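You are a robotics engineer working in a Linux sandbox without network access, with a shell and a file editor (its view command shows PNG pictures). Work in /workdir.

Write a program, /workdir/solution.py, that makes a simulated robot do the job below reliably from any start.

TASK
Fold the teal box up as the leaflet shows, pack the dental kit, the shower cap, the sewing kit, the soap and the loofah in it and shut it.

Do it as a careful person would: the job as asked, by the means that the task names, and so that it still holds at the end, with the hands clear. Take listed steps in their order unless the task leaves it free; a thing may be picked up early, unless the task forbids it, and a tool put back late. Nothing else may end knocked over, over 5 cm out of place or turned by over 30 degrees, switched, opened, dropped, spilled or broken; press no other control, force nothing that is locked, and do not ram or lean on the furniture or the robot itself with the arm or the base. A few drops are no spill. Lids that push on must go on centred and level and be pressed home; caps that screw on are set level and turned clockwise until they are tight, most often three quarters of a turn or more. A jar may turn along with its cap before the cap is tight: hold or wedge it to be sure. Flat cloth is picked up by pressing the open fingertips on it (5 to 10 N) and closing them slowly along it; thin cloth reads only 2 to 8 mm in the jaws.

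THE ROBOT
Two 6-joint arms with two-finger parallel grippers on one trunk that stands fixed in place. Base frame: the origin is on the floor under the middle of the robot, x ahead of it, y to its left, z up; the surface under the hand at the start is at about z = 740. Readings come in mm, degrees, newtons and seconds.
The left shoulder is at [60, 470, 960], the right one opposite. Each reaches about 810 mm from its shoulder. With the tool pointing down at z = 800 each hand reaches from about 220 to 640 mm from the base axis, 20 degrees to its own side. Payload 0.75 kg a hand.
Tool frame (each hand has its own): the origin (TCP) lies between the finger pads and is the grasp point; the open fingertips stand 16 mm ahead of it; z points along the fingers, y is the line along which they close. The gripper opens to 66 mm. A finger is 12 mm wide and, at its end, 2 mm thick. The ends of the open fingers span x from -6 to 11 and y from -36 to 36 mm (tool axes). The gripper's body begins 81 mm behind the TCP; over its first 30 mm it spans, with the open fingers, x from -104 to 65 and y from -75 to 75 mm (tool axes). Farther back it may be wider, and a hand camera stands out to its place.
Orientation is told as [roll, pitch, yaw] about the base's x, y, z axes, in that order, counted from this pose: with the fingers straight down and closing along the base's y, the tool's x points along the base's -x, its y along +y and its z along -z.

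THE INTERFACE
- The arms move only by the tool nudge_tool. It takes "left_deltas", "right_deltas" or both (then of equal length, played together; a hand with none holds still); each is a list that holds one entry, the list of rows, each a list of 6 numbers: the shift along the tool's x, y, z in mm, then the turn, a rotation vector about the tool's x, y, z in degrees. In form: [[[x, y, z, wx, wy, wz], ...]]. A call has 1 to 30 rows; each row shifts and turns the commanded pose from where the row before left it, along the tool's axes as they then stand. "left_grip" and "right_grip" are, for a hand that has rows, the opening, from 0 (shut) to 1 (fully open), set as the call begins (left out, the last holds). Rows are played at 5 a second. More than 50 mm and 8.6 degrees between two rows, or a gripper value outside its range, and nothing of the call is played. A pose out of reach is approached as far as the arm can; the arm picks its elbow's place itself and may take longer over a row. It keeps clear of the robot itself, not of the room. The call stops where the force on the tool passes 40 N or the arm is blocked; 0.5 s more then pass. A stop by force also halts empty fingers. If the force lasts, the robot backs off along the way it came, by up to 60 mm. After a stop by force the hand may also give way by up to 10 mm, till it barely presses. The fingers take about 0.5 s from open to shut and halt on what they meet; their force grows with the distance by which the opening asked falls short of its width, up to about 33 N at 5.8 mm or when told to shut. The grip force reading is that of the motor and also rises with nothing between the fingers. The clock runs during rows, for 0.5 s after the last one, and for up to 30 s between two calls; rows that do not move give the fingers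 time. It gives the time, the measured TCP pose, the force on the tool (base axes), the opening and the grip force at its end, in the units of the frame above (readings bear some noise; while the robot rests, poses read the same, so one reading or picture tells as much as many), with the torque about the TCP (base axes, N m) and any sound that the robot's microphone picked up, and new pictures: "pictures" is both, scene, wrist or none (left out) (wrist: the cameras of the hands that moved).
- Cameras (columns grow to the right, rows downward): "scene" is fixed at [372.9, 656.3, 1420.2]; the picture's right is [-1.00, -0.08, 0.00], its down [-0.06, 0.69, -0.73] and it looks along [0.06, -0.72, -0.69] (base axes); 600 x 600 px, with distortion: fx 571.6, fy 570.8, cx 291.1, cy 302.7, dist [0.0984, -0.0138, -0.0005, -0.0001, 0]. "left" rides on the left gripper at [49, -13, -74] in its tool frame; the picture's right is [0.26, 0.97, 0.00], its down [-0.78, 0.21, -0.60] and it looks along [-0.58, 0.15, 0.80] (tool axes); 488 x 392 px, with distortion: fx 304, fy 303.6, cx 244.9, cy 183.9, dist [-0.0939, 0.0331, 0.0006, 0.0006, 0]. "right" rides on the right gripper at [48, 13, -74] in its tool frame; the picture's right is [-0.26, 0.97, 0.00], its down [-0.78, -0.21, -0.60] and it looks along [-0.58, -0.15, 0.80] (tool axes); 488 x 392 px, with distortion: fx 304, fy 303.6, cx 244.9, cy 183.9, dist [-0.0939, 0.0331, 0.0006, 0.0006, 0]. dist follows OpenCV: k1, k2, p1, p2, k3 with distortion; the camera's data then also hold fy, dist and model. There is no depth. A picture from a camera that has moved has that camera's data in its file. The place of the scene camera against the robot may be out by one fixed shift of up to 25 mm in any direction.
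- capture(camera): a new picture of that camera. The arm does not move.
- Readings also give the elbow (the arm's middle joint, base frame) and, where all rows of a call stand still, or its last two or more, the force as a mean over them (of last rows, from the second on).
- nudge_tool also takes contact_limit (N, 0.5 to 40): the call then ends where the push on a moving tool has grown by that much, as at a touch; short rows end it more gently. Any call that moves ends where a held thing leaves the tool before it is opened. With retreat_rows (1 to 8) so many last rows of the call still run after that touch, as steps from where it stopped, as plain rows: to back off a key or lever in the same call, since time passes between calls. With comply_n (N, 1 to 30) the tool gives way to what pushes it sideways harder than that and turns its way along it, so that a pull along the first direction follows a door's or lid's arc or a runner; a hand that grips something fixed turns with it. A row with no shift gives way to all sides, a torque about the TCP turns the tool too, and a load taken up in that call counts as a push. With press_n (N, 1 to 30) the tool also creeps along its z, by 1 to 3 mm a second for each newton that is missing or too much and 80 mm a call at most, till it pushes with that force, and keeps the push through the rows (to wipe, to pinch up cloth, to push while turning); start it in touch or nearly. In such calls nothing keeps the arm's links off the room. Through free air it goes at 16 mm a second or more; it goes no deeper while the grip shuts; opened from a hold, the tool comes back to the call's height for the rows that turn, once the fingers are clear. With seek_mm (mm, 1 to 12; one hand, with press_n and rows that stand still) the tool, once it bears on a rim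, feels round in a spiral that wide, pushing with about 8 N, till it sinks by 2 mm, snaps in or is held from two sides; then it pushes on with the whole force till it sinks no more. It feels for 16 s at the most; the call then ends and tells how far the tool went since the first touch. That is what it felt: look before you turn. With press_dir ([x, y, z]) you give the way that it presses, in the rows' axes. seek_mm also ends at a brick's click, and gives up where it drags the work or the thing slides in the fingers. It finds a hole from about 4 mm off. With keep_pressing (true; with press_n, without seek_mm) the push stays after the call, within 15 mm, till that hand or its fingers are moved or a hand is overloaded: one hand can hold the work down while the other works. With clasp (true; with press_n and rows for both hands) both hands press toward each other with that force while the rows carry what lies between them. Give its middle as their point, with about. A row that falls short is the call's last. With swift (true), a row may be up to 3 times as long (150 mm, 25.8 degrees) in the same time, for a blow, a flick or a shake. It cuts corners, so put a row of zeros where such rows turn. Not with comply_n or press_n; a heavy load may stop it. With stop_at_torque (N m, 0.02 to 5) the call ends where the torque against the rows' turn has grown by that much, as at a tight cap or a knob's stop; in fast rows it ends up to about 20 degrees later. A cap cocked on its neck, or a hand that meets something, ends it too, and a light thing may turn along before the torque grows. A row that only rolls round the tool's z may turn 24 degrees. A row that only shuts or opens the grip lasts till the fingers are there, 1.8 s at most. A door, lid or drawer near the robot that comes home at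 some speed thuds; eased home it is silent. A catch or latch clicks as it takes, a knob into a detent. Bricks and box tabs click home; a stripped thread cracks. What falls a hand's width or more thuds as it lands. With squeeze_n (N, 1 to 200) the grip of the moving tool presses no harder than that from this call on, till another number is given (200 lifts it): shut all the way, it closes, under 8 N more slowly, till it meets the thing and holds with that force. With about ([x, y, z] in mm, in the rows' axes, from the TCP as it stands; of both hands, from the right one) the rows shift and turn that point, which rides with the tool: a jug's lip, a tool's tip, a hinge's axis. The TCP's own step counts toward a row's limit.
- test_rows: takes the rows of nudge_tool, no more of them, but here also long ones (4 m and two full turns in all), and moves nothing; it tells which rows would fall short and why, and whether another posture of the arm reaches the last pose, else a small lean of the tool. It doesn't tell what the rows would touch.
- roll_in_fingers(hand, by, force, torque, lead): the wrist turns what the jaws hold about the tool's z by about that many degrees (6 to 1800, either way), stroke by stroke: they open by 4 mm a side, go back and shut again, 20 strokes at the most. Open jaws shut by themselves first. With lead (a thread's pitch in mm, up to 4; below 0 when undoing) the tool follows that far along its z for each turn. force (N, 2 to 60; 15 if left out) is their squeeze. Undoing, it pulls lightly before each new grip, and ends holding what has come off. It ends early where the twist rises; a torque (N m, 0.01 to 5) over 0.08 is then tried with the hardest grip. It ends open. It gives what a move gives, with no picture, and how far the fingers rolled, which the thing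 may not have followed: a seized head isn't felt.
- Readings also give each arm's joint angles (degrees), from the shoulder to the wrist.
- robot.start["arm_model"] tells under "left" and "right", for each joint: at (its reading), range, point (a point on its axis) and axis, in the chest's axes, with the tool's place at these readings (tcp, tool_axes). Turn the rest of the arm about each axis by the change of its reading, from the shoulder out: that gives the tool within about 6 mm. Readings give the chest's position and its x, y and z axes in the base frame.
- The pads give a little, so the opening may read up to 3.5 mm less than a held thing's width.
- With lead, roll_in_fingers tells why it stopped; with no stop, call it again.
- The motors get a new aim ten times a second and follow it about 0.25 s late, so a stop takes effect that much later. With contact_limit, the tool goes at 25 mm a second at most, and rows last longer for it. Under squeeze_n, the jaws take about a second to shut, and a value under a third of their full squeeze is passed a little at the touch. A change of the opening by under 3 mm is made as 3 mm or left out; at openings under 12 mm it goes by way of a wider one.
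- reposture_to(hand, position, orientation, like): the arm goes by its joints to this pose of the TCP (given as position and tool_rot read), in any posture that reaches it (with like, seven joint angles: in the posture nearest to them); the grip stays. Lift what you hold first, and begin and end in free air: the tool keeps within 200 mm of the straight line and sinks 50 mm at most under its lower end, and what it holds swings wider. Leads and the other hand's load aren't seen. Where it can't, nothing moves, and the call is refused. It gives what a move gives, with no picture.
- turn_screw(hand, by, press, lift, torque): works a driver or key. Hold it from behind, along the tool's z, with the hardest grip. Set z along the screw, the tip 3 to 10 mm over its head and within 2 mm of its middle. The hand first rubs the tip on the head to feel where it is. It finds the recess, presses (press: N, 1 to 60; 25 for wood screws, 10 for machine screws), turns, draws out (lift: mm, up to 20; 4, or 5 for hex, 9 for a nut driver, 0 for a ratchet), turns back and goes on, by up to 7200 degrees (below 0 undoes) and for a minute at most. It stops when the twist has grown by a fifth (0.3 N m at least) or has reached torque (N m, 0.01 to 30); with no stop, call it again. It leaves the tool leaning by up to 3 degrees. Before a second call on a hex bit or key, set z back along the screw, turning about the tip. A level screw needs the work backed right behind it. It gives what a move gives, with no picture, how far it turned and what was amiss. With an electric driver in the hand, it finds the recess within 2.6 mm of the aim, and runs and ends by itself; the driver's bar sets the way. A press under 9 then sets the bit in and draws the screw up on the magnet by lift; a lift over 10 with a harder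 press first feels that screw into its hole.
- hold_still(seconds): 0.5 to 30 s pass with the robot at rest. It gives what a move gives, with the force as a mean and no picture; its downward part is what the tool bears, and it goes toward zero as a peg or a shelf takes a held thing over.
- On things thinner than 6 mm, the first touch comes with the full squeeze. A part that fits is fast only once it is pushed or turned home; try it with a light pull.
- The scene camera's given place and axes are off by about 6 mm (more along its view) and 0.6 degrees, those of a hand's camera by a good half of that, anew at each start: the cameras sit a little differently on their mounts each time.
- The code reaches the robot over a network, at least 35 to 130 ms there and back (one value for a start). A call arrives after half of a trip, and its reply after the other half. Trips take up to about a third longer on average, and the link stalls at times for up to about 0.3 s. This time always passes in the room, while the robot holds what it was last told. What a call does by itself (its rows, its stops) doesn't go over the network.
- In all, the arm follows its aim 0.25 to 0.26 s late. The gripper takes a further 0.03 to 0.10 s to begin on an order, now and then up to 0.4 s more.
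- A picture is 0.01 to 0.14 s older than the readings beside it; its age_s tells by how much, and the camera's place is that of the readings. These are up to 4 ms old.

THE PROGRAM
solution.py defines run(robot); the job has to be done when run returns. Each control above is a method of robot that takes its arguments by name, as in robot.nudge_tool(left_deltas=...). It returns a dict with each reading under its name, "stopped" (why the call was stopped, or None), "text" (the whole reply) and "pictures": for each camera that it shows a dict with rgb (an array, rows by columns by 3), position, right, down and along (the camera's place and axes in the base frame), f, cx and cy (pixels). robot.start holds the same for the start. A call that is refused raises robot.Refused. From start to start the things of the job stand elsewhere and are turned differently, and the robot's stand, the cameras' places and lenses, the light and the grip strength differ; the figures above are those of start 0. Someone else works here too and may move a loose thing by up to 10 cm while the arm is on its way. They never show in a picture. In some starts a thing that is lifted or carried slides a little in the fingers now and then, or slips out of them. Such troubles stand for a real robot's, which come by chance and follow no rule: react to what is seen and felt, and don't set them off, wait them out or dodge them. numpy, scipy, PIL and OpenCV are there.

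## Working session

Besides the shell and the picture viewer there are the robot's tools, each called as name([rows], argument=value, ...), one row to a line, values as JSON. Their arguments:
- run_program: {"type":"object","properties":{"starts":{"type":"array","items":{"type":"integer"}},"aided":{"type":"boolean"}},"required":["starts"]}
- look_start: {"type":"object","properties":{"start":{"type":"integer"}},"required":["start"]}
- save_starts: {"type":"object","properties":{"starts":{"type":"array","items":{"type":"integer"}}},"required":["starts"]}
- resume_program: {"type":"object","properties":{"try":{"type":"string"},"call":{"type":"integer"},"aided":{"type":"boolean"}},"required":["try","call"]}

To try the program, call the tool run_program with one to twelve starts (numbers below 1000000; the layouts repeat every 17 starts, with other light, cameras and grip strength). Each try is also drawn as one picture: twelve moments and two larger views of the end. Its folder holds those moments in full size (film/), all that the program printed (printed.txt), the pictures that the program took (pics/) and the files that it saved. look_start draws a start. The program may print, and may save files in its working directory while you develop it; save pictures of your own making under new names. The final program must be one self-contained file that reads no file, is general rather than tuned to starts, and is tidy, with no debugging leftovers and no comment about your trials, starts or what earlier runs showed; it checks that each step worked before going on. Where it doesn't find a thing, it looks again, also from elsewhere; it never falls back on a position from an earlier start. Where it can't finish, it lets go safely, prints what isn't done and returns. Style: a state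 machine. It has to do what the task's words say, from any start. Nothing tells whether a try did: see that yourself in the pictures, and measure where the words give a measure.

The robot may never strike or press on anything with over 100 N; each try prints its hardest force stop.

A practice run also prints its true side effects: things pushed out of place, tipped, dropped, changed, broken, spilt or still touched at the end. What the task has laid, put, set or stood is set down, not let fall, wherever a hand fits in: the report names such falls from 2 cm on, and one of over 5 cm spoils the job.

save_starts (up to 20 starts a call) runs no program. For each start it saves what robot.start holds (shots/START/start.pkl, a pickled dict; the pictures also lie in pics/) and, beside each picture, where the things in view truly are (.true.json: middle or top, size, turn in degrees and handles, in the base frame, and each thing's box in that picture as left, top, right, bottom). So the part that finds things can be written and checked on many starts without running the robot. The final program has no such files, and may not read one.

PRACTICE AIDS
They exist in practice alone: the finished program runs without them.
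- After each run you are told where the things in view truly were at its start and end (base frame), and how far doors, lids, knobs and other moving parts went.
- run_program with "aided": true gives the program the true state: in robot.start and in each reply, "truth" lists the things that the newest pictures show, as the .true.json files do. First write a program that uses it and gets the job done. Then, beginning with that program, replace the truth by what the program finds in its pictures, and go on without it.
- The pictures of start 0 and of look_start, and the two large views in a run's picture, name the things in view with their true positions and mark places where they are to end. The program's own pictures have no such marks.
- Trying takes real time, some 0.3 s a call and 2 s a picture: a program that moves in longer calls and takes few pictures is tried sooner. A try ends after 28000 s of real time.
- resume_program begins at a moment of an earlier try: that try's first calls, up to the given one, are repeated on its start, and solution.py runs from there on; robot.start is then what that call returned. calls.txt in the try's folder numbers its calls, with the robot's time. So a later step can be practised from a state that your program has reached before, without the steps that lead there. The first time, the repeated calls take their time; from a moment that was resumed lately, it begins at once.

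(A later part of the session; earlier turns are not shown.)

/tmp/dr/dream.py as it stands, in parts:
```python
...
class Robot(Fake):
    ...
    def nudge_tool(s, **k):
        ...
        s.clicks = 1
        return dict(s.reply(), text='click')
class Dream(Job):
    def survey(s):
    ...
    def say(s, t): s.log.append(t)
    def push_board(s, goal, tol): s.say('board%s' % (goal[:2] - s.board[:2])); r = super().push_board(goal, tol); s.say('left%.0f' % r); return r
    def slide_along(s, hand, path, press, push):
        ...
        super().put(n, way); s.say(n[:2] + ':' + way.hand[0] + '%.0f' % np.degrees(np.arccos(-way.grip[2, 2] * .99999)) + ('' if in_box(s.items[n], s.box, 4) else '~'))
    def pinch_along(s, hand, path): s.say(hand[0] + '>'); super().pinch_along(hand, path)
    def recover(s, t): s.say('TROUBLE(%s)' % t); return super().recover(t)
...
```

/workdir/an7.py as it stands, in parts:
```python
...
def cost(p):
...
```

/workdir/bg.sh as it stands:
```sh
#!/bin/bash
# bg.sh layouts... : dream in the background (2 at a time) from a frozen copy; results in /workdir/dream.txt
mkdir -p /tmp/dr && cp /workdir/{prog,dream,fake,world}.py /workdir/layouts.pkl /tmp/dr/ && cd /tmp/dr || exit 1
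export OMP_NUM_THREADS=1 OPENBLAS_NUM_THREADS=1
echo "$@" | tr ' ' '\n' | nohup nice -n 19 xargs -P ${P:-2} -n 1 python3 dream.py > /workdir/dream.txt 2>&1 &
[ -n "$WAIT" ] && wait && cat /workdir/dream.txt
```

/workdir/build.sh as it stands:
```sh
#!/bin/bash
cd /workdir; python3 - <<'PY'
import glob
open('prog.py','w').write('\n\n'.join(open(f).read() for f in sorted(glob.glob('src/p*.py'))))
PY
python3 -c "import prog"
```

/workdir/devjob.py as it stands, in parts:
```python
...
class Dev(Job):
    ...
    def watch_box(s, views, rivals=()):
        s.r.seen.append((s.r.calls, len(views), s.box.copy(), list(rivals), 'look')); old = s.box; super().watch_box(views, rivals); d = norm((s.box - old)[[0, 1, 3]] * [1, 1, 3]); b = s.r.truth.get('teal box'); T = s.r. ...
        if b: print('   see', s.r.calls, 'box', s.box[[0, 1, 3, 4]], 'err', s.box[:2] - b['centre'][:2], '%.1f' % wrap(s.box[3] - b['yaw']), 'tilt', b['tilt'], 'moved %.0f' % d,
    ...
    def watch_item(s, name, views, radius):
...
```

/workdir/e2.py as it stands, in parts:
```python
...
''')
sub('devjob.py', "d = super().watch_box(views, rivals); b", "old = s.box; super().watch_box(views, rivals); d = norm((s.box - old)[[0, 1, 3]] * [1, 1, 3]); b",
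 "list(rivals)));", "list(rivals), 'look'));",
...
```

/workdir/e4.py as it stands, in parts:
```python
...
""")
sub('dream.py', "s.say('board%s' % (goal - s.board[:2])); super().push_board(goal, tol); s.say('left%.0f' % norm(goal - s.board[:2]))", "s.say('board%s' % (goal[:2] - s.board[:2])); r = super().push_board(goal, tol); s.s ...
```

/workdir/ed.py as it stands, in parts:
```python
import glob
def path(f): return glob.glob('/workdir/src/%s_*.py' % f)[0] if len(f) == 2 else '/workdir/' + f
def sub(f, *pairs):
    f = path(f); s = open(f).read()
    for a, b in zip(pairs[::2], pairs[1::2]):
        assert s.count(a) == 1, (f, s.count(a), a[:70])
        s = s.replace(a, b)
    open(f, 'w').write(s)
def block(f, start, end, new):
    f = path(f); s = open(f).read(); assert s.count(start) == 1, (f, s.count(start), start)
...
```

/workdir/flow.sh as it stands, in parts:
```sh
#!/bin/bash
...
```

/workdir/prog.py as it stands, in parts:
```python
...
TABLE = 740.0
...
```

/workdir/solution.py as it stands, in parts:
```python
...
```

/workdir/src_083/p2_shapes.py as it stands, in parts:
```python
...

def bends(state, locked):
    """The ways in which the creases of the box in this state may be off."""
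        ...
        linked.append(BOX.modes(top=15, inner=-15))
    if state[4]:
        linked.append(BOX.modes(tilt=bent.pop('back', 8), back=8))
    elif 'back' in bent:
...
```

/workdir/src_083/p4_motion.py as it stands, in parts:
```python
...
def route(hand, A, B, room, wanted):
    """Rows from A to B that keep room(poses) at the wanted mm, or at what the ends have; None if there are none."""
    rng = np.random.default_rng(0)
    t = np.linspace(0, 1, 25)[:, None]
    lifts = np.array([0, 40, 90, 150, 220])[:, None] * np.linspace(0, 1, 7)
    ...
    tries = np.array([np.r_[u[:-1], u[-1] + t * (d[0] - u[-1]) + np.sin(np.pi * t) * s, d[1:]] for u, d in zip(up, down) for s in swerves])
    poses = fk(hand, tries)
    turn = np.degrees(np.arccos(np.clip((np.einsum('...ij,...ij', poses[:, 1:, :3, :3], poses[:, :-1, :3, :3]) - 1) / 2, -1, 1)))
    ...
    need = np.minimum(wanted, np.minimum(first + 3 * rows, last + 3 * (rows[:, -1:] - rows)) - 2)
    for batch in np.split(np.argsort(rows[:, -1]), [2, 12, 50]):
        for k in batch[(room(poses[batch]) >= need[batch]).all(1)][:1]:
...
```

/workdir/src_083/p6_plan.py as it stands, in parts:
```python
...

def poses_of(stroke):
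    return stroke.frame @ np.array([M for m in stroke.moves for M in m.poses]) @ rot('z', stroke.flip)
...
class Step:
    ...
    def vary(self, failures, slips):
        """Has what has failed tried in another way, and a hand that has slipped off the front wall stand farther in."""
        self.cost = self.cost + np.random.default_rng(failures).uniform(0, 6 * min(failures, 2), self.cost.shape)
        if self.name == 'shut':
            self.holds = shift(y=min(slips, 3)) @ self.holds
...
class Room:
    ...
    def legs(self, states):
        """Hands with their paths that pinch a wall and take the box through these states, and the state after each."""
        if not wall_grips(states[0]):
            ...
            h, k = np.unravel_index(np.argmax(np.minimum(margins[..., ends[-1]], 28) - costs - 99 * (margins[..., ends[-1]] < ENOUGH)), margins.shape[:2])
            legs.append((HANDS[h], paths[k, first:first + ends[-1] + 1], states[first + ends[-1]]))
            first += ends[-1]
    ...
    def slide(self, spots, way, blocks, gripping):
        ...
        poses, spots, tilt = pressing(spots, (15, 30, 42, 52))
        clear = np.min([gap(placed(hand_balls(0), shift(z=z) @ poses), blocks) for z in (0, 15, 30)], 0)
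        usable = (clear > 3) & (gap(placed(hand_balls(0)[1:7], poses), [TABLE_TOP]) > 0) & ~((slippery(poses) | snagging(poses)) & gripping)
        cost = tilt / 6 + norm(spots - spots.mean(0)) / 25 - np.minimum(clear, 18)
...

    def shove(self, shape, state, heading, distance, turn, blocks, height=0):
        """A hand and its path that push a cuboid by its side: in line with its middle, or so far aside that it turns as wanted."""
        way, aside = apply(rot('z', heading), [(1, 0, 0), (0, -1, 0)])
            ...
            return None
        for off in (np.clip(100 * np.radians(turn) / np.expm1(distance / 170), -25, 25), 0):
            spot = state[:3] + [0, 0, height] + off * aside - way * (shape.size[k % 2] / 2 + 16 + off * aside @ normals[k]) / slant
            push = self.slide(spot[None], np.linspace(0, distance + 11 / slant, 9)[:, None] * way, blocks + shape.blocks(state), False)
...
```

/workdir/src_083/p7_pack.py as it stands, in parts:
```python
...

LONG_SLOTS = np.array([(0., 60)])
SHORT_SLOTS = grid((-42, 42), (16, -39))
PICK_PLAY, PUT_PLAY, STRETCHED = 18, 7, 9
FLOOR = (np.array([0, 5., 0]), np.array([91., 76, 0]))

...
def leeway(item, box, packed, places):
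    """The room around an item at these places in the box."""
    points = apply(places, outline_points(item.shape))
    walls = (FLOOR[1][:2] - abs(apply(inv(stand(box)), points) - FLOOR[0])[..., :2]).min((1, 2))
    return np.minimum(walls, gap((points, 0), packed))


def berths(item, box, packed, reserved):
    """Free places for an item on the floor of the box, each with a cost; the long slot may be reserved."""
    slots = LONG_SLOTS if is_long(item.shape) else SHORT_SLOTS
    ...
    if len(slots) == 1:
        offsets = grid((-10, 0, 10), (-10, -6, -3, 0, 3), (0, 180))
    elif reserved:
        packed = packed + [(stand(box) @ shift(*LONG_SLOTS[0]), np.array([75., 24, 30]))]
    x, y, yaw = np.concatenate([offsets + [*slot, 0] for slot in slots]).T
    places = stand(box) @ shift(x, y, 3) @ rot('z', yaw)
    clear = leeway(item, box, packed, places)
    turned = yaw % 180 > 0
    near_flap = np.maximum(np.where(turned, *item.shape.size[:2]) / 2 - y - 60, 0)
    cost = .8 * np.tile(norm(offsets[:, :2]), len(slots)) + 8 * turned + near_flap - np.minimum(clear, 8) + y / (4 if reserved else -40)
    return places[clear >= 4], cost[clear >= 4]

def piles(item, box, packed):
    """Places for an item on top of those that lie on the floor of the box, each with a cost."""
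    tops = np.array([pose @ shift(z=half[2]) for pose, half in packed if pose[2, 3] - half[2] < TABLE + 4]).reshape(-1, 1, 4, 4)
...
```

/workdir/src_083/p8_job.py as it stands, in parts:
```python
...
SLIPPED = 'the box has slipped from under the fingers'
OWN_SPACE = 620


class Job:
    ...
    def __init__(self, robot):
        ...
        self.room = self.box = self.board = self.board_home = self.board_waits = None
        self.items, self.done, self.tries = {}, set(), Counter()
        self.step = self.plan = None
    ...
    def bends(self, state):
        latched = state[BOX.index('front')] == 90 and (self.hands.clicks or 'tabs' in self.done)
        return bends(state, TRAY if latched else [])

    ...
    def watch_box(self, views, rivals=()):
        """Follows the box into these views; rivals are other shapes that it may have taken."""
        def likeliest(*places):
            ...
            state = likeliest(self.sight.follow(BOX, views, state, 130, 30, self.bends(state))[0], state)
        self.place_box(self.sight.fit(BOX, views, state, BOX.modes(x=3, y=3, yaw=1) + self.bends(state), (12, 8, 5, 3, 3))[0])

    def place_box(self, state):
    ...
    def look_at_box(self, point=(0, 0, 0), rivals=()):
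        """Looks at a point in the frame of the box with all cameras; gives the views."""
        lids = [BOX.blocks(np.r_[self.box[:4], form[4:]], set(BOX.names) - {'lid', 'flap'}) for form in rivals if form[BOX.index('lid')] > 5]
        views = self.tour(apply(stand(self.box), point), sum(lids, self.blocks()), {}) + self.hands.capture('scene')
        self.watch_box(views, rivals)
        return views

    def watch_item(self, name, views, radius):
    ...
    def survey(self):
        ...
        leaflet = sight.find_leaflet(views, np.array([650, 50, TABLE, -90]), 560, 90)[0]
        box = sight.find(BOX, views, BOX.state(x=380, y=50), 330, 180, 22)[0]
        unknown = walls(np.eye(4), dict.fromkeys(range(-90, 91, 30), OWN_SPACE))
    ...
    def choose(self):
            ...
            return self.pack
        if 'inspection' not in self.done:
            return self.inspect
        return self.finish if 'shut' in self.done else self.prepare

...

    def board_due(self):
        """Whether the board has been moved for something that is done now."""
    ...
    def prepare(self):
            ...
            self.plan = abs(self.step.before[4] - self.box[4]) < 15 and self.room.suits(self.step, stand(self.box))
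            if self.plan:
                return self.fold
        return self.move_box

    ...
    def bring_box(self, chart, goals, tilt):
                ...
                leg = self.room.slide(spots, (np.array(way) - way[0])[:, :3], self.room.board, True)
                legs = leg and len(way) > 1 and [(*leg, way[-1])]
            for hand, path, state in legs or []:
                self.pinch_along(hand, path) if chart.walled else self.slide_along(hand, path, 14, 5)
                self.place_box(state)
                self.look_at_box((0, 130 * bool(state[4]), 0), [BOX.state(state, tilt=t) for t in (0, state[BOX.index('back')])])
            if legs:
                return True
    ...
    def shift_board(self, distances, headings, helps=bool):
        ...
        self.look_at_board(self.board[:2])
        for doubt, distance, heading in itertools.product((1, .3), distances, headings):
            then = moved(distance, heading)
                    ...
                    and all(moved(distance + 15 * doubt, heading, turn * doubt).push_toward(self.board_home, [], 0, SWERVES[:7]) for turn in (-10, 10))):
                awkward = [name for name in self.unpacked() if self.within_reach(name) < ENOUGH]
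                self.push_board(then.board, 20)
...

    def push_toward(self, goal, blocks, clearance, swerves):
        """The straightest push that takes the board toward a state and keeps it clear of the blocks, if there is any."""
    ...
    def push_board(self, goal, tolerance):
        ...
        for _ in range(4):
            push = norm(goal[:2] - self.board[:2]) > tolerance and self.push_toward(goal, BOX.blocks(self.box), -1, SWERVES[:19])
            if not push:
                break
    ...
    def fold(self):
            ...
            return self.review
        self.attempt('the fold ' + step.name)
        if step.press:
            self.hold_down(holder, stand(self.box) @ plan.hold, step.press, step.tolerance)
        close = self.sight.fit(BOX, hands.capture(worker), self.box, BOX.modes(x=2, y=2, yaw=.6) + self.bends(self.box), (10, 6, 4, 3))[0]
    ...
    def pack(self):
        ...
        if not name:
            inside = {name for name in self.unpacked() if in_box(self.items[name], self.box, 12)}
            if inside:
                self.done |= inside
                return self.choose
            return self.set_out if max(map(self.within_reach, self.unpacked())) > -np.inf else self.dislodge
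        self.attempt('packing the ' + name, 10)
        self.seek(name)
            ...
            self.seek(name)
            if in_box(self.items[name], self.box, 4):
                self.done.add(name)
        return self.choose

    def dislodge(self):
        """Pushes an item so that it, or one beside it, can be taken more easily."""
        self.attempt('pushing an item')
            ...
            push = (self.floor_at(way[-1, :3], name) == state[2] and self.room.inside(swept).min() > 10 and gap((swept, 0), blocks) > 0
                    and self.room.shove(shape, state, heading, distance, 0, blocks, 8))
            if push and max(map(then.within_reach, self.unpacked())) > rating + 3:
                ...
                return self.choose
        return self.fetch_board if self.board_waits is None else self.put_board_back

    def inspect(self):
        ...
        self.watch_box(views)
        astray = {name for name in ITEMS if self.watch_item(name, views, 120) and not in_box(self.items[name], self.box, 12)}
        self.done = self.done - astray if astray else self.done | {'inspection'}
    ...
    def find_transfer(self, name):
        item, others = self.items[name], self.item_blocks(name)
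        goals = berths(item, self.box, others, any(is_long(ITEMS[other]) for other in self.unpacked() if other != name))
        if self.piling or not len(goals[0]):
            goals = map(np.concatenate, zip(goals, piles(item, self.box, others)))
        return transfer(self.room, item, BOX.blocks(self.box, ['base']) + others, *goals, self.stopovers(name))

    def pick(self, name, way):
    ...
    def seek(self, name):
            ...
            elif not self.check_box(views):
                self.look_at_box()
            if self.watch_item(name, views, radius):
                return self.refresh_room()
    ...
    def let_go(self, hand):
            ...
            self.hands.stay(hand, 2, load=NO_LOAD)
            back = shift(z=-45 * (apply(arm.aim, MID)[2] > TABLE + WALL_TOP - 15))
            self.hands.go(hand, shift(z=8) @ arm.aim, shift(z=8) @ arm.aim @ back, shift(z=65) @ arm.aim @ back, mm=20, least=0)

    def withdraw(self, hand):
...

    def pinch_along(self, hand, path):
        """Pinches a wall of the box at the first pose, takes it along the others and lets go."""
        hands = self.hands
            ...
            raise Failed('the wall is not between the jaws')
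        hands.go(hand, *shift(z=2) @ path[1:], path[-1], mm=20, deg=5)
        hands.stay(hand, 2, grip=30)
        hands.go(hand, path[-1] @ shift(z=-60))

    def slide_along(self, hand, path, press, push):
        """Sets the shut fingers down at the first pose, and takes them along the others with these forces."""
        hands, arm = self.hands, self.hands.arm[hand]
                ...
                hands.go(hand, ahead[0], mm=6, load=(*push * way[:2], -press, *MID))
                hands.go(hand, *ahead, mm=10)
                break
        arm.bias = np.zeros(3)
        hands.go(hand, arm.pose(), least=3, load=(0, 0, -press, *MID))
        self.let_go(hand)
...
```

```bash
cd /workdir && cat > its.py <<'E'
"""where the items ended in the box, truth"""
import sys, glob, pickle, numpy as np
from prog import *
for d in sorted(sum((glob.glob('runs/%s*' % a) for a in sys.argv[1:]), [])):
    T = {}; last = None
    for c, n, a, r, t in pickle.load(open(d + '/rec.pkl', 'rb')):
        now = {t['name']: t for t in r.get('truth') or []}; T.update(now)
        if all(k in now for k in ITEMS) and 'teal box' in now: last = c, now
    c, T = last; b = T['teal box']; F = inv(shift(*b['centre']) @ rot('z', b['yaw']))
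    print(d[5:], c, *['%s(%d,%d,%d y%d t%d)' % (k[:2], *apply(F, T[k]['centre']), (T[k]['yaw'] - b['yaw'] + 45) % 180 - 45, T[k]['tilt']) for k in ITEMS])
E
python3 its.py 080 082 083; grep -E "^==|see.*sewing" runs/083_start44/out.txt | tail -n 24 | cut -c1-170
```

```text
080_start19 654 de(0,59,12 y1 t0) sh(45,8,12 y0 t0) se(-37,14,10 y0 t0) so(-39,-49,11 y90 t0) lo(37,-51,13 y1 t0)
080_start21 573 de(1,54,11 y1 t0) sh(45,10,11 y0 t0) se(-30,9,10 y0 t0) so(45,-43,11 y0 t0) lo(-30,-43,12 y1 t0)
080_start24 600 de(-1,64,11 y0 t0) sh(39,18,11 y1 t0) se(-46,15,10 y-1 t0) so(38,-39,11 y1 t0) lo(-41,-42,12 y0 t0)
080_start25 784 de(-2,58,11 y0 t0) sh(-39,16,11 y-1 t0) se(40,16,10 y0 t0) so(47,-44,11 y1 t0) lo(-29,-42,12 y0 t0)
080_start28 618 de(-4,59,11 y0 t0) sh(37,2,11 y-1 t0) se(40,-50,10 y0 t0) so(-32,-41,11 y1 t0) lo(-43,7,12 y0 t0)
080_start29 613 de(2,60,12 y2 t0) sh(-38,12,12 y0 t0) se(43,7,10 y-1 t0) so(-431,244,16 y130 t0) lo(-369,170,18 y130 t0)
080_start31 730 de(-9,66,11 y-1 t0) sh(47,-36,11 y1 t0) se(41,13,10 y0 t0) so(-39,-45,11 y0 t0) lo(-35,17,12 y89 t0)
080_start32 630 de(5,63,11 y0 t0) sh(-37,13,11 y0 t0) se(43,10,10 y0 t0) so(-39,-45,11 y0 t0) lo(36,-44,12 y0 t0)
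082_start34 638 de(-2,48,11 y3 t0) sh(-35,-53,11 y1 t0) se(-34,-1,10 y4 t0) so(46,-52,11 y4 t0) lo(39,6,12 y4 t0)
082_start37 489 de(183,-398,16 y27 t0) sh(188,-303,16 y27 t0) se(102,-347,14 y27 t0) so(147,-225,15 y27 t0) lo(63,-269,17 y27 t0)
082_start39 511 de(316,-413,16 y36 t0) sh(307,-318,16 y36 t0) se(229,-373,14 y35 t0) so(256,-246,15 y36 t0) lo(178,-302,17 y35 t0)
082_start40 906 de(-21,30,11 y5 t0) sh(-45,-13,11 y90 t0) se(32,-11,10 y-2 t0) so(42,-52,11 y-1 t0) lo(-43,-58,12 y0 t0)
082_start43 896 de(-2,56,11 y0 t0) sh(32,-5,11 y-3 t0) se(-30,-3,10 y1 t0) so(32,-6,30 y-3 t0) lo(-41,-45,12 y2 t0)
082_start44 823 de(2,56,12 y0 t0) sh(-254,190,17 y38 t0) se(46,2,10 y89 t0) so(-281,244,16 y36 t0) lo(-30,-48,13 y1 t0)
082_start46 84 de(-227,-224,16 y50 t0) sh(-196,-314,16 y50 t0) se(-133,-240,14 y50 t0) so(-127,-370,15 y50 t0) lo(-66,-297,17 y50 t0)
082_start50 610 de(291,-152,17 y103 t0) sh(35,-39,12 y90 t0) se(-38,-38,10 y-1 t0) so(-32,3,33 y29 t0) lo(-34,5,13 y0 t0)
083_start17 596 de(-2,58,11 y0 t0) sh(40,17,11 y0 t0) se(-39,10,10 y0 t0) so(39,-44,11 y0 t0) lo(-38,-38,12 y0 t0)
083_start37 685 de(-3,56,12 y0 t0) sh(37,0,12 y0 t0) se(-35,-47,10 y0 t0) so(-36,0,11 y-1 t0) lo(38,-48,13 y0 t0)
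083_start39 666 de(-373,332,17 y44 t0) sh(-351,239,17 y44 t0) se(-282,307,15 y44 t0) so(-290,176,16 y44 t0) lo(-221,244,18 y44 t0)
083_start40 686 de(8,59,11 y0 t0) sh(-41,12,11 y0 t0) se(-29,-39,10 y0 t0) so(42,2,11 y0 t0) lo(41,-46,12 y0 t0)
083_start43 776 de(-4,55,12 y-1 t0) sh(38,-2,12 y-1 t0) se(-30,11,10 y0 t0) so(36,-4,31 y-1 t0) lo(-32,-43,13 y0 t0)
083_start44 743 de(1,60,12 y0 t0) sh(38,-39,12 y93 t0) se(-16,25,23 y-5 t58) so(-39,-49,11 y90 t0) lo(-41,-2,13 y-2 t0)
083_start46 655 de(0,58,12 y0 t0) sh(42,9,12 y1 t0) se(-41,0,10 y1 t0) so(-427,244,16 y131 t0) lo(-363,173,18 y131 t0)
083_start50 657 de(1,60,11 y0 t0) sh(41,12,11 y1 t0) se(-36,16,10 y1 t0) so(39,-35,11 y0 t0) lo(-32,-42,12 y1 t0)
== 392 t642 real1013 move_box
== 404 t689 real1114 fold right_wing left margin 28
== 436 t734 real1174 fold left_wing right margin 22
== 469 t781 real1239 move_box
== 482 t814 real1290 fold flap right margin 27
== 512 t851 real1344 set_out
== 527 t901 real1428 pack
== 550 t937 real1486 pack
== 572 t970 real1537 pack
== 593 t1000 real1578 pack
== 615 t1028 real1615 pack
   see 620 sewing kit True [619.6 -20.5 748.   30.5] ('err', array([ 4.6, -1.5]), np.float64(-0.5), 756.0, 0)
   see 622 sewing kit True [618.8 -19.7 748.   30.8] ('err', array([ 3.8, -0.7]), np.float64(-0.2), 756.0, 0)
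   see 640 sewing kit True [303.3 140.7 765.   97.1] ('err', array([ 4.3, -0.3]), np.float64(0.1), 773.0, 0)
== 640 t1070 real1663 pack
== 640 t1070 real1666 set_out
== 654 t1109 real1734 pack
== 675 t1138 real1766 pack
== 697 t1169 real1806 inspect
   see 701 sewing kit True [325.2 121.8 743.   -5.1] ('err', array([ 4.2, -2.2]), np.float64(-1.1), 765.0, 59)
== 701 t1172 real1812 move_box
== 714 t1207 real1863 fold shut left margin 15
== 744 t1255 real1942 finish
== end 745 t1262 real1946 ['back', 'dental kit', 'flap', 'front', 'inner', 'inspection', 'left', 'left_back_ear', 'left_front_ear', 'left_wing', 'loofah', 'right', 'right
```

```bash
cd /workdir && cat > its2.py <<'E'
"""moves of items after they were set down in the box (truth)"""
import sys, glob, pickle, re, numpy as np
from prog import *
for d in sorted(sum((glob.glob('runs/%s*' % a) for a in sys.argv[1:]), [])):
    heads = [(int(l.split()[1]), ' '.join(l.split()[4:6])) for l in open(d + '/out.txt') if re.match(r'== \d', l)]
    at = {}; out = []; b = None
    for c, n, a, r, t in pickle.load(open(d + '/rec.pkl', 'rb')):
        T = {t['name']: t for t in r.get('truth') or []}
        b = T.get('teal box')
        if not b: continue
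        F = inv(shift(*b['centre']) @ rot('z', b['yaw']))
        for k in ITEMS:
            if k in T:
                p = apply(F, T[k]['centre'])
                if max(abs(p[:2])) < 95 and p[2] < (14 if k not in at else 50) and (k not in at or norm(p - at[k]) > 3.5):
                    out.append('%d%s:%s%s' % (c, '' if k not in at else '[' + [h for i, h in heads if i < c][-1] + ']', k[:2], tuple(int(x) for x in np.round(p[:2] if k not in at else p - at[k])))); at[k] = p
    print(d[5:], ' '.join(out).replace(', ', ','))
E
python3 its2.py 080 082_start34 082_start43 083 | cut -c1-420
```

```text
080_start19 521:de(0,59) 545:se(-37,15) 567:sh(46,9) 590:so(-40,-49) 614:lo(38,-52)
080_start21 447:de(1,54) 471:sh(45,10) 493:se(-30,9) 514:so(45,-43) 535:lo(-31,-43)
080_start24 454:de(-2,63) 476:sh(38,19) 504:se(-47,16) 526:so(38,-39) 550:lo(-42,-42)
080_start25 610:de(-3,57) 631:se(40,16) 652:sh(-39,17) 673:so(46,-45) 694:lo(-30,-43)
080_start28 474:de(-5,59) 497:sh(37,3) 518:lo(-44,8) 540:so(-33,-42) 564:se(41,-50)
080_start29 537:de(3,58) 558:se(44,8) 599:sh(-39,12)
080_start31 555:de(-9,66) 579:se(41,12) 646:lo(-36,17) 670:sh(48,-36) 691:so(-40,-45)
080_start32 503:de(6,63) 524:sh(-37,14) 545:se(44,10) 568:so(-39,-45) 590:lo(35,-44)
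082_start34 487:de(-3,53) 510:sh(-40,-42) 534:se(-35,10) 564:so(42,-47) 587:lo(40,12) 605[move_box]:de(-1,-5,0) 605[move_box]:sh(4,-13,0) 605[move_box]:se(-1,-11,0) 605[move_box]:so(4,-7,-1) 605[move_box]:lo(-2,-5,0)
082_start43 444:so(-47,-68) 445[move_box]:so(-1,3,3) 726:de(-1,58) 751:lo(-40,-43) 777:se(-28,3) 800:sh(33,0) 821[pack]:so(81,63,66) 856[fold shut]:se(-1,-4,-1) 859[fold shut]:sh(1,-5,0) 859[fold shut]:so(1,-4,-1) 859[fold shut]:lo(-1,-4,0) 889[fold shut]:se(-1,-4,0)
083_start17 451:de(-1,60) 473:sh(41,18) 498:se(-40,12) 520:so(39,-44) 545:lo(-40,-39)
083_start37 413:so(-30,-74) 543:de(-4,57) 572:sh(37,2) 596[pack]:so(-12,79,77) 597[pack]:so(6,-3,-30) 620:se(-35,-46) 643:lo(39,-47)
083_start39 
083_start40 522:de(7,60) 547:so(42,3) 570:sh(-42,12) 593:se(-29,-40) 644:lo(42,-46)
083_start43 496:so(-54,-93) 530[fold flap]:so(2,2,2) 643:de(-4,56) 666:se(-31,11) 689:lo(-32,-43) 711:sh(39,-1) 732[pack]:so(89,88,64)
083_start44 543:sh(38,-40) 566:so(-37,-42) 609:lo(-38,10) 689[pack]:lo(2,-4,0) 690:de(3,58) 690[pack]:so(-1,-6,-1) 690[pack]:lo(-1,-7,0) 691[pack]:so(-2,-3,0) 691[pack]:lo(-3,-3,0)
083_start46 520:de(1,58) 547:se(-41,2) 592:sh(42,10)
083_start50 356:sh(41,-34) 356:so(-44,-10) 507:de(1,61) 532:se(-36,18) 554[pack]:sh(-6,47,76) 555[pack]:sh(7,-1,-29) 580:lo(-34,-42) 602[pack]:so(87,-32,73) 603[pack]:so(-4,6,-24)
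```

```bash
cd /workdir && cat > /tmp/e.py <<'E'
from ed import *
sub('p2', """    if state[4]:
        linked.append(BOX.modes(tilt=bent.pop('back', 8), back=8))""", """    if state[4] and 'back' not in locked:
        linked.append(BOX.modes(tilt=bent.pop('back', 8), back=8))""",
"""def bends(state, locked):""", '''def rockings(state):
    """The box lying on its base, and on its lid."""
    return [BOX.state(state, tilt=tilt) for tilt in (0, state[BOX.index('back')])]


def bends(state, locked):''')
block('p4', "    rng = np.random.default_rng(0)\n    t = np.linspace(0, 1, 25)", "    poses = fk(hand, tries)", '''    rng, n = np.random.default_rng(0), np.arange(600)[:, None]
    wild, inclined = rng.uniform(.3, 1.3, n.shape) * (n >= 5), n >= 200
    lifts = rng.normal(size=(2, len(n), 3)) * [70, 70, 0] * inclined + np.resize([0, 40, 90, 150, 220], n.shape) * [0, 0, 1]
    up, down = (ik(hand, shift(*lift.T[..., None] * np.linspace(0, 1, 7)) @ M) for lift, M in zip(lifts, (A, B)))
    t = np.linspace(0, 1, 25)[:, None]
    swerves = rng.normal(size=(len(n), 1, 6)) * [16, 12, 12, 20, 15, 30] * wild[:, None] * np.sin(np.pi * t)
    tries = np.concatenate([up[:, :-1], (1 - t) * up[:, -1:] + t * down[:, -1:] + swerves, down[:, -2::-1]], 1)
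''')
sub('p4', "np.split(np.argsort(rows[:, -1]), [2, 12, 50])", "np.split(np.lexsort([rows[:, -1], inclined[:, 0]]), [2, 12, 50, 200, 300, 450])")
sub('p6', '''Hands with their paths that pinch a wall and take the box through these states, and the state after each.''',
 '''Hands with their paths that pinch a wall and take the box through these states, and the states along each.''',
 "paths[k, first:first + ends[-1] + 1], states[first + ends[-1]]))", "paths[k, first:first + ends[-1] + 1], states[first:first + ends[-1] + 1]))",
 """        clear = np.min([gap(placed(hand_balls(0), shift(z=z) @ poses), blocks) for z in (0, 15, 30)], 0)
""", """        if max(reach(hand, shift(*way[[0, -1]].T) @ poses[:, None], self.offsets[hand]).min(1).max() for hand in HANDS) < ENOUGH:
            return None
        clear = np.min([gap(placed(hand_balls(0), shift(z=z) @ poses), blocks) for z in (0, 15, 30)], 0)
""",
 '''    def shove(self, shape, state, heading, distance, turn, blocks, height=0):
        """A hand and its path that push a cuboid by its side: in line with its middle, or so far aside that it turns as wanted."""''',
 '''    def shove(self, shape, state, heading, distance, blocks, turn=0, slack=0, height=0):
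        """A hand and its path that push a cuboid by its side: in line with its middle, or so far aside that it turns as wanted."""''',
 """        for off in (np.clip(100 * np.radians(turn) / np.expm1(distance / 170), -25, 25), 0):
""", """        gain = np.degrees(np.expm1(distance / 170) / 100)
        for off in [np.clip(turn / gain, -25, 25), 0] + [off for off in (-22, 22, -45, 45) if abs(off * gain - turn) < slack]:
""")
sub('p7', "LONG_SLOTS = np.array([(0., 60)])\nSHORT_SLOTS = grid((-42, 42), (16, -39))", "LONG_SLOTS = np.array([(0., 65)])\nSHORT_SLOTS = grid((-42, 42), (19, -36))",
 "FLOOR = (np.array([0, 5., 0]), np.array([91., 76, 0]))", "FLOOR = (np.array([0, 9., 0]), np.array([91., 79, 0]))",
 "grid((-10, 0, 10), (-10, -6, -3, 0, 3), (0, 180))", "grid((-8, 0, 8), (-14, -10, -6, -3, 0), (0, 180))",
 '''    """The room around an item at these places in the box."""''', '''    """The room around and above an item at these places in the box."""''',
 "    return np.minimum(walls, gap((points, 0), packed))", "    return np.min([walls] + [gap((points + [0, 0, z], 0), packed) for z in (0, 20)], 0)",
 '''def berths(item, box, packed, reserved):
    """Free places for an item on the floor of the box, each with a cost; the long slot may be reserved."""''',
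 '''def berths(item, box, packed, front_first):
    """Free places for an item on the floor of the box, each with a cost."""''',
 """    elif reserved:
        packed = packed + [(stand(box) @ shift(*LONG_SLOTS[0]), np.array([75., 24, 30]))]
""", "",
 "y / (4 if reserved else -40)", "y / (4 if front_first else -40)",
 "/ 2 - y - 60, 0)", "/ 2 - y - 58, 0)",
 '''def piles(item, box, packed):
    """Places for an item on top of those that lie on the floor of the box, each with a cost."""''',
 '''def piles(item, box, packed, reserved):
    """Places for an item on top of those that lie on the floor of the box, each with a cost."""''',
 """    clear = leeway(item, box, packed, places)
    return places[clear >= 4], -np""", """    clear = leeway(item, box, packed + reserved, places)
    return places[clear >= 4], -np""")
sub('p8', """        return bends(state, TRAY if latched else [])""", """        return bends(state, TRAY * bool(latched) + ['back'] * bool('back' in self.done and state[4]))""",
 '''"""Follows the box into these views; rivals are other shapes that it may have taken."""''', '''"""Follows the box into these views, and tells whether it was seen; rivals are other shapes that it may have taken."""''',
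 """        self.place_box(self.sight.fit(BOX, views, state, BOX.modes(x=3, y=3, yaw=1) + self.bends(state), (12, 8, 5, 3, 3))[0])
""", """        state, _, points = self.sight.fit(BOX, views, state, BOX.modes(x=3, y=3, yaw=1) + self.bends(state), (12, 8, 5, 3, 3))
        if points > 22 * len(views):
            self.place_box(state)
        return points > 22 * len(views)
""",
 """        views = self.tour(apply(stand(self.box), point), sum(lids, self.blocks()), {}) + self.hands.capture('scene')
        self.watch_box(views, rivals)
        return views
""", """        blocks, been = sum(lids, self.blocks()), {}
        views = self.tour(apply(stand(self.box), point), blocks, been) + self.hands.capture('scene')
        while not self.watch_box(views, rivals):
            self.attempt('finding the box')
            views = views[-3:] + self.tour(np.r_[MIDDLE, TABLE], blocks, been) + self.hands.capture('scene')
            found = [self.sight.find(BOX, views, np.r_[MIDDLE, TABLE, yaw, form[4:]], 350, 30, 18)[0]
                     for form in rockings(self.box) for yaw in range(0, 360, 60)]
            self.place_box(found[np.argmax(self.sight.agreement(BOX, views, found))])
""",
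 '''"""Looks at a point in the frame of the box with all cameras; gives the views."""''', '''"""Looks at a point in the frame of the box with all cameras and, if the box is not there, over the whole table."""''',
 "OWN_SPACE = 620\n", "OWN_SPACE = 620\nMIDDLE = (380, 50)\n",
 "BOX.state(x=380, y=50)", "BOX.state(x=MIDDLE[0], y=MIDDLE[1])",
 """                legs = leg and len(way) > 1 and [(*leg, way[-1])]
            for hand, path, state in legs or []:
                self.pinch_along(hand, path) if chart.walled else self.slide_along(hand, path, 14, 5)
                self.place_box(state)
                self.look_at_box((0, 130 * bool(state[4]), 0), [BOX.state(state, tilt=t) for t in (0, state[BOX.index('back')])])
""", """                legs = leg and len(way) > 1 and [(*leg, way)]
            for hand, path, states in legs or []:
                self.pinch_along(hand, path, states) if chart.walled else self.slide_along(hand, path, 14, 5)
                self.place_box(states[-1])
                self.look_at_box((0, 130 * bool(self.box[4]), 0), rockings(self.box))
""",
 '''    def pinch_along(self, hand, path):
        """Pinches a wall of the box at the first pose, takes it along the others and lets go."""''', '''    def pinch_along(self, hand, path, states):
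        """Pinches a wall of the box at the first pose, takes it along the others through these states and lets go."""''',
 """        hands.go(hand, *shift(z=2) @ path[1:], path[-1], mm=20, deg=5)
""", """        try:
            hands.go(hand, *shift(z=2) @ path[1:], path[-1], mm=20, deg=5)
        finally:
            state = states[np.argmin([norm(untwist(inv(M) @ hands.arm[hand].pose())) for M in path])]
            self.place_box(min(rockings(state), key=lambda form: abs(form[4] - state[4])))
""",
 """        self.look_at_box()
        if self.board_waits is not None:""", """        self.look_at_box(rivals=rockings(self.box) * ('back' in self.done and 'inspection' not in self.done))
        if self.board_waits is not None:""",
 """            back = shift(z=-45 * (apply(arm.aim, MID)[2] > TABLE + WALL_TOP - 15))
            self.hands.go(hand, shift(z=8) @ arm.aim, shift(z=8) @ arm.aim @ back, shift(z=65) @ arm.aim @ back, mm=20, least=0)
""", """            backs = shift(z=np.array([-45, -32, -20, -8]) * (apply(arm.aim, MID)[2] > TABLE + WALL_TOP - 15))
            paths = shift(z=np.array([8, 65])) @ arm.aim @ backs[:, None]
            path = paths[np.argmax(np.minimum(reach(hand, paths, arm.offsets).min(1), ENOUGH))]
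            self.hands.go(hand, shift(z=8) @ arm.aim, *path, mm=20, least=0)
""",
 """                hands.go(hand, *ahead, mm=10)
""", """                hands.go(hand, *ahead, mm=10)
                arm.bias[:2] -= np.clip(arm.error() @ way, -15, 0) * way[:2]
                hands.stay(hand, 3)
""",
 """        goals = berths(item, self.box, others, any(is_long(ITEMS[other]) for other in self.unpacked() if other != name))
        if self.piling or not len(goals[0]):
            goals = map(np.concatenate, zip(goals, piles(item, self.box, others)))
        return transfer(self.room, item, BOX.blocks(self.box, ['base']) + others, *goals, self.stopovers(name))
""", """        reserved = [(stand(self.box) @ shift(*LONG_SLOTS[0]), np.array([75., 24, 60]))
                    for other in self.unpacked() if other != name and is_long(ITEMS[other])]
        goals, costs = berths(item, self.box, others + reserved, bool(reserved))
        if self.piling or not len(goals):
            goals, costs = map(np.concatenate, zip((goals, costs), piles(item, self.box, others, reserved)))
        return transfer(self.room, item, BOX.blocks(self.box, ['base']) + others, goals,
                        varied(costs, self.tries['packing the ' + name] // 3), self.stopovers(name))
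""",
 "self.room.shove(shape, state, heading, distance, 0, blocks, 8))", "self.room.shove(shape, state, heading, distance, blocks, height=8))",
 "return self.fetch_board if self.board_waits is None else self.put_board_back", "return self.fetch_board if self.board_waits in (None, {'shut'}) else self.put_board_back",
 """        if 'inspection' not in self.done:
            return self.inspect
""", "",
 """            if self.plan:
                return self.fold
""", """            if self.plan:
                return self.inspect if name == 'shut' and 'inspection' not in self.done else self.fold
""",
 """            if in_box(self.items[name], self.box, 4):
                self.done.add(name)
""", """            if self.stowed(name):
                self.done.add(name)
""",
 "if self.watch_item(name, views, 120) and not in_box(self.items[name], self.box, 12)}", "if self.watch_item(name, views, 120) and not self.stowed(name)}",
 """    def board_due(self):""", '''    def stowed(self, name):
        """Whether an item lies well in the box; after some tries, less will do."""
        return in_box(self.items[name], self.box, 1 if self.tries['packing the ' + name] < 5 else 12)

    def board_due(self):''',
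 """            inside = {name for name in self.unpacked() if in_box(self.items[name], self.box, 12)}
            if inside:
                self.done |= inside
""", """            inside = {name for name in self.unpacked() if in_box(self.items[name], self.box, 12)}
            if inside and (self.piling or self.tries['moving the box for packing'] > 5):
                self.done |= inside
                self.tries.update({'packing the ' + name: 5 for name in inside})
""")
block('p8', "        for doubt, distance, heading in itertools.product((1, .3), distances, headings):", "                awkward =", '''        for doubt, distance, heading in itertools.product((1, .6, .3), distances, headings):
            then = moved(distance, heading)
            if (self.room.inside(then.board[:3]) > 70 and self.push_toward(then.board, BOX.blocks(self.box), 20, 0) and helps(then)
                    and all(moved(distance + 15 * doubt, heading, turn * doubt).push_toward(self.board_home, [], 0, 15) for turn in (-10, 10))
                    and all(moved(distance, heading + veer * doubt).push_toward(self.board_home, [], 0, 30, True) for veer in (-15, 15))):
''')
block('p8', "    def push_toward(", "    def push_board(", '''    def push_toward(self, goal, blocks, clearance, widest, rough=False):
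        """The push that takes the board nearest to a state and keeps it clear of the blocks; a rough one may turn it or end early."""
        x, y = goal[:2] - self.board[:2]
        rim = BOARD.rim_points(BOARD.frames(self.board))
        ways = grid(SWERVES[abs(SWERVES) <= widest], (1, .75, .5) if rough else [1])
        for swerve, share in sorted(ways, key=lambda way: np.hypot(sind(way[0]), (1 - way[1]) * cosd(way[0]))):
            heading, distance = atand(y, x) + swerve, np.hypot(x, y) * cosd(swerve) * share
            if gap((rim + [distance * cosd(heading), distance * sind(heading), 0], 0), self.room.fixtures + blocks) > clearance:
                push = self.room.shove(BOARD, self.board, heading, distance, self.item_blocks() + blocks, goal[3] - self.board[3], 16 * rough)
                if push:
                    return push

''')
sub('p8', """            push = norm(goal[:2] - self.board[:2]) > tolerance and self.push_toward(goal, BOX.blocks(self.box), -1, SWERVES[:19])
""", """            box = BOX.blocks(self.box)
            push = norm(goal[:2] - self.board[:2]) > tolerance and (self.push_toward(goal, box, -1, 25) or self.push_toward(goal, box, -1, 45, True))
""")
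sub('p6', "        self.cost = self.cost + np.random.default_rng(failures).uniform(0, 6 * min(failures, 2), self.cost.shape)\n", "        self.cost = varied(self.cost, failures)\n",
 "def poses_of(stroke):", '''def varied(costs, failures):
    """Costs shaken up after failures, so that another choice is made."""
    return costs + np.random.default_rng(failures).uniform(0, 6 * min(failures, 2), costs.shape)


def poses_of(stroke):''')
sub('devjob.py', "old = s.box; super().watch_box(views, rivals);", "old = s.box; ok = super().watch_box(views, rivals);", "        return d\n", "        if not ok: print('BOX NOT SEEN')\n        return ok\n")
sub('dream.py', "def pinch_along(s, hand, path): s.say(hand[0] + '>'); super().pinch_along(hand, path)", "def pinch_along(s, hand, *a): s.say(hand[0] + '>'); super().pinch_along(hand, *a)")
E
python3 /tmp/e.py 2>&1 | tail -3 || true; cp /tmp/e.py /tmp/e_last.py; PYTHONPATH=/workdir python3 -c "print(1)"; diff -rq src src_083
```

```text
1
Files src/p2_shapes.py and src_083/p2_shapes.py differ
Files src/p4_motion.py and src_083/p4_motion.py differ
Files src/p6_plan.py and src_083/p6_plan.py differ
Files src/p7_pack.py and src_083/p7_pack.py differ
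Files src/p8_job.py and src_083/p8_job.py differ
```

```bash
cd /workdir && cat > /tmp/e.py <<'E'
from ed import *
sub('p8', """        if points > 22 * len(views):
            self.place_box(state)
        return points > 22 * len(views)
""", """        if points > 65:
            self.place_box(state)
        return points > 65
""", "rivals=rockings(self.box) * ('back' in self.done and 'inspection' not in self.done))", "rivals=rockings(self.box))",
"1 if self.tries['packing the ' + name] < 5 else 12)", "12 if name in self.excused or self.tries['packing the ' + name] > 4 else 1)",
"self.items, self.done, self.tries = {}, set(), Counter()", "self.items, self.done, self.excused, self.tries = {}, set(), set(), Counter()",
"""        return self.fetch_board if self.board_waits in""", """        inside = {name for name in self.unpacked() if in_box(self.items[name], self.box, 12)}
        if inside:
            self.done, self.excused = self.done | inside, self.excused | inside
            return self.choose
        return self.fetch_board if self.board_waits in""",
"""        self.attempt('the fold ' + step.name)
""", """        self.attempt('the fold ' + step.name)
        self.done.discard('inspection')
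""",
'''"""Pushes an item so that it, or one beside it, can be taken more easily."""''', '''"""Pushes an item so that it, or one beside it, can be taken more easily; one that is in the box may stay as it is."""''')
block('p8', "            inside = {name for name in self.unpacked() if in_box(self.items[name], self.box, 12)}\n            if inside and", "        self.attempt('packing the '", """            hopeful = any(self.within_reach(name) > -np.inf or in_box(self.items[name], self.box, 12) for name in self.unpacked())
            return self.set_out if hopeful and self.tries['moving the box for packing'] < 8 else self.dislodge
""")
E
python3 /tmp/e.py && ./build.sh && nproc && P=4 WAIT=1 timeout 570 ./bg.sh 6 12 3 5 9 083_start46:655 | cut -c1-700; ls runs/083_start46/ | grep job | tr '\n' ' '
```

```text
2
3 r:L28 l> ->[365 177 76  0] l:R28 l> ->[365 177 70  0] rfe:L22 ->[365 177 70  0] board[ 61 -104] push:r15 left1 l> ->[413 65 40  0] lfe:R28 rbe:L28 lbe:L28 l> ->[349 33 34  0] f:R28 i:R28 t:R28 b:R28 rw:L25 r> ->[ 557 -111  34  36] lw:R28 f:L28 l> =>[333 33 10] board[-60 103] push:r15 left1 de:r24 sh:r24 so:r24 se:r0 lo:r0 l> ->[333 65 -26  0] s:L15 | DONE sim 817 calls 442 pics 192 cpu 315 low 10
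6 r:L28 ->[290 231 44  0] board[ 73 -95] push:r30 left1 l> ->[370 183 164  0] l:L28 rfe:L28 lfe:L28 lbe:L28 l> ->[434 119 128  0] rbe:L26 f:L28 i:L28 t:L28 l> ->[434 215 158  0] b:L28 l> ->[594 199 110 36] rw:L28 lw:R26 f:R26 l> =>[290 103 278] board[-73 94] push:r30 left1 de:r24 se:r24 so:r36 sh:r12 l> =>[338 151 308] lo:l12~ lo:l12 s:L15 | DONE sim 867 calls 449 pics 194 cpu 340 low 16
Traceback (most recent call last):
  File "/tmp/dr/dream.py", line 66, in <module>
    d = pickle.load(open('/workdir/runs/%s/job%s.pkl' % tuple(arg.split(':')), 'rb')); hands = d.pop('hands'); j.__dict__.update(d); j.kept = 1; j.tries = Counter(); j.state = j.choose
                    ~~~~^^^^^^^^^^^^^^^^^^^^^^^^^^^^^^^^^^^^^^^^^^^^^^^^^^^^^^^^^^^^
FileNotFoundError: [Errno 2] No such file or directory: '/workdir/runs/083_start46/job655.pkl'
5 r:L28 l> ->[350 197 79  0] l:R22 ->[350 197 79  0] board[ 67 -100] push:r30 left1 l> ->[398 117 157  0] rfe:L28 lfe:L28 rbe:L25 l> ->[382 21 145  0] lbe:R28 f:L28 i:L28 t:L28 l> ->[366 213 181  0] b:L28 l> ->[638 149 115 36] rw:L28 lw:R24 f:R28 l> LOW5 =>[318 69 283] board[-66 99] push:r15 left10 de:r24 lo:r12 sh:r36 se:r0 l> =>[334 85 307] so:r36~ so:r12 s:L15 | DONE sim 829 calls 453 pics 199 cpu 358 low 5
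12 drag:l0 ->[312 242 80  0] r:L24 ->[312 242 80  0] board[ 51 -109] push:l30 left0 l> ->[360 162 170  0] l:L28 rfe:L28 lfe:L28 lbe:L28 l> ->[424 146 134  0] rbe:L26 f:L28 i:L28 t:L28 l> ->[376 258 170  0] b:L28 l> ->[328 322 200 36] rw:R28 lw:L27 f:R28 l> =>[312 258 182] board[-51 108] push:r42 left0 de:l24 so:l48 sh:l48 lo:l24~ lo:l0 se:l12~ se:l0 l> ->[360 210 308  0] s:L15 | DONE sim 864 calls 466 pics 204 cpu 363 low 13
9 r:L13 ->[312 274 55  0] board[ 78 -92] push:l30 left0 l> ->[360 178 163  0] l:L28 rfe:L28 lfe:L28 l> ->[424 194 55  0] rbe:L28 lbe:L28 l> ->[424 98 133  0] f:L28 i:L28 t:L28 l> ->[376 66 25  0] b:R28 l> ->[584 194 103 36] rw:L28 lw:R26 l> ->[504  2 43 36] f:L28 l> =>[392 162 25] board[-77 91] push:r42 left0 se:l48 lo:l36 sh:l24 de:l38~ de:l24 so:l12 s:L15 | DONE sim 858 calls 450 pics 199 cpu 190 low 13
job106.pkl job138.pkl job163.pkl job187.pkl job213.pkl job239.pkl job27.pkl job274.pkl job309.pkl job324.pkl job352.pkl job386.pkl job398.pkl job40.pkl job431.pkl job462.pkl job474.pkl job483.pkl job504.pkl job525.pkl job532.pkl job554.pkl job577.pkl job598.pkl job607.pkl job615.pkl job623.pkl job631.pkl job639.pkl job647.pkl job75.pkl job93.pkl 
```

```bash
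cd /workdir && WAIT=1 timeout 400 ./bg.sh 083_start46:483 083_start44:697 | cut -c1-600; cp prog.py solution.py
```

```text
083_start44:697 l> ->[343 151 307  0] s:L15 | DONE sim 74 calls 34 pics 15 cpu 11 low 37
083_start46:483 de:l36~ de:l0 se:l48 sh:r48~ sh:l24 TROUBLE(the soap is out of reach) | FAIL sim 143 calls 68 pics 44 cpu 23 low 13
```

```bash
cd /workdir && ./flow.sh 083_start46 | cut -c1-900; WAIT=1 timeout 500 ./bg.sh 083_start46:474 083_start46:462 | cut -c1-600
```

```text
## 083_start46
0:survey 27:mv 40:right(l17) 75:mv 75:make_room 93:mv 106:left(l28) 138:rfe(l28) 163:lfe(l28) 187:rbe(l19) 213:lbe(l28) 239:front(l28) 274:inner(l28) 309:tabs(l28) 324:back(l28) 352:lwing(r20) 386:mv 398:rwing(r28) 431:flap(r28) 462:set_out 474:put_board_back 483:pack 504:pack 525:pack 532:pack 554:pack 577:pack 598:pack 598:dislodge 598:put_board_back 607:pack 607:dislodge 607:put_board_back 615:pack 615:dislodge 615:put_board_back 623:pack 623:dislodge 623:put_board_back 631:pack 631:dislodge 631:put_board_back 639:pack 639:dislodge 639:put_board_back 647:pack 647:dislodge 647:put_board_back Trouble: moving the board keeps failing GAVE UP == end 655 t1088 real1728 ['back', 'dental kit', 'flap', 'front', 'inner', 'left', 'lbe', 'lfe', 'lwing', 'right', 'rbe', 'rfe', 'rwing', 'sewing kit', 'shower  
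083_start46:474 board[-68 91] push:r42 push:r42 left3 de:l24 sh:l48 lo:l24 se:l12~ se:l0 board[-85 -85] push:l42 left1 so:l48~ so:l0 board[82 83] push:r15 left0 l> ->[373 188 309  0] s:L15 | DONE sim 344 calls 167 pics 95 cpu 32 low 14
083_start46:462 l> =>[328 252 177] board[-68 91] push:r42 push:r42 left3 de:l24 sh:l48 lo:l24 se:l12~ se:l0 board[-85 -85] push:l42 left1 so:l48~ so:l0 board[82 83] push:r15 left0 l> ->[376 188 309  0] s:L15 | DONE sim 349 calls 174 pics 100 cpu 43 low 14
```

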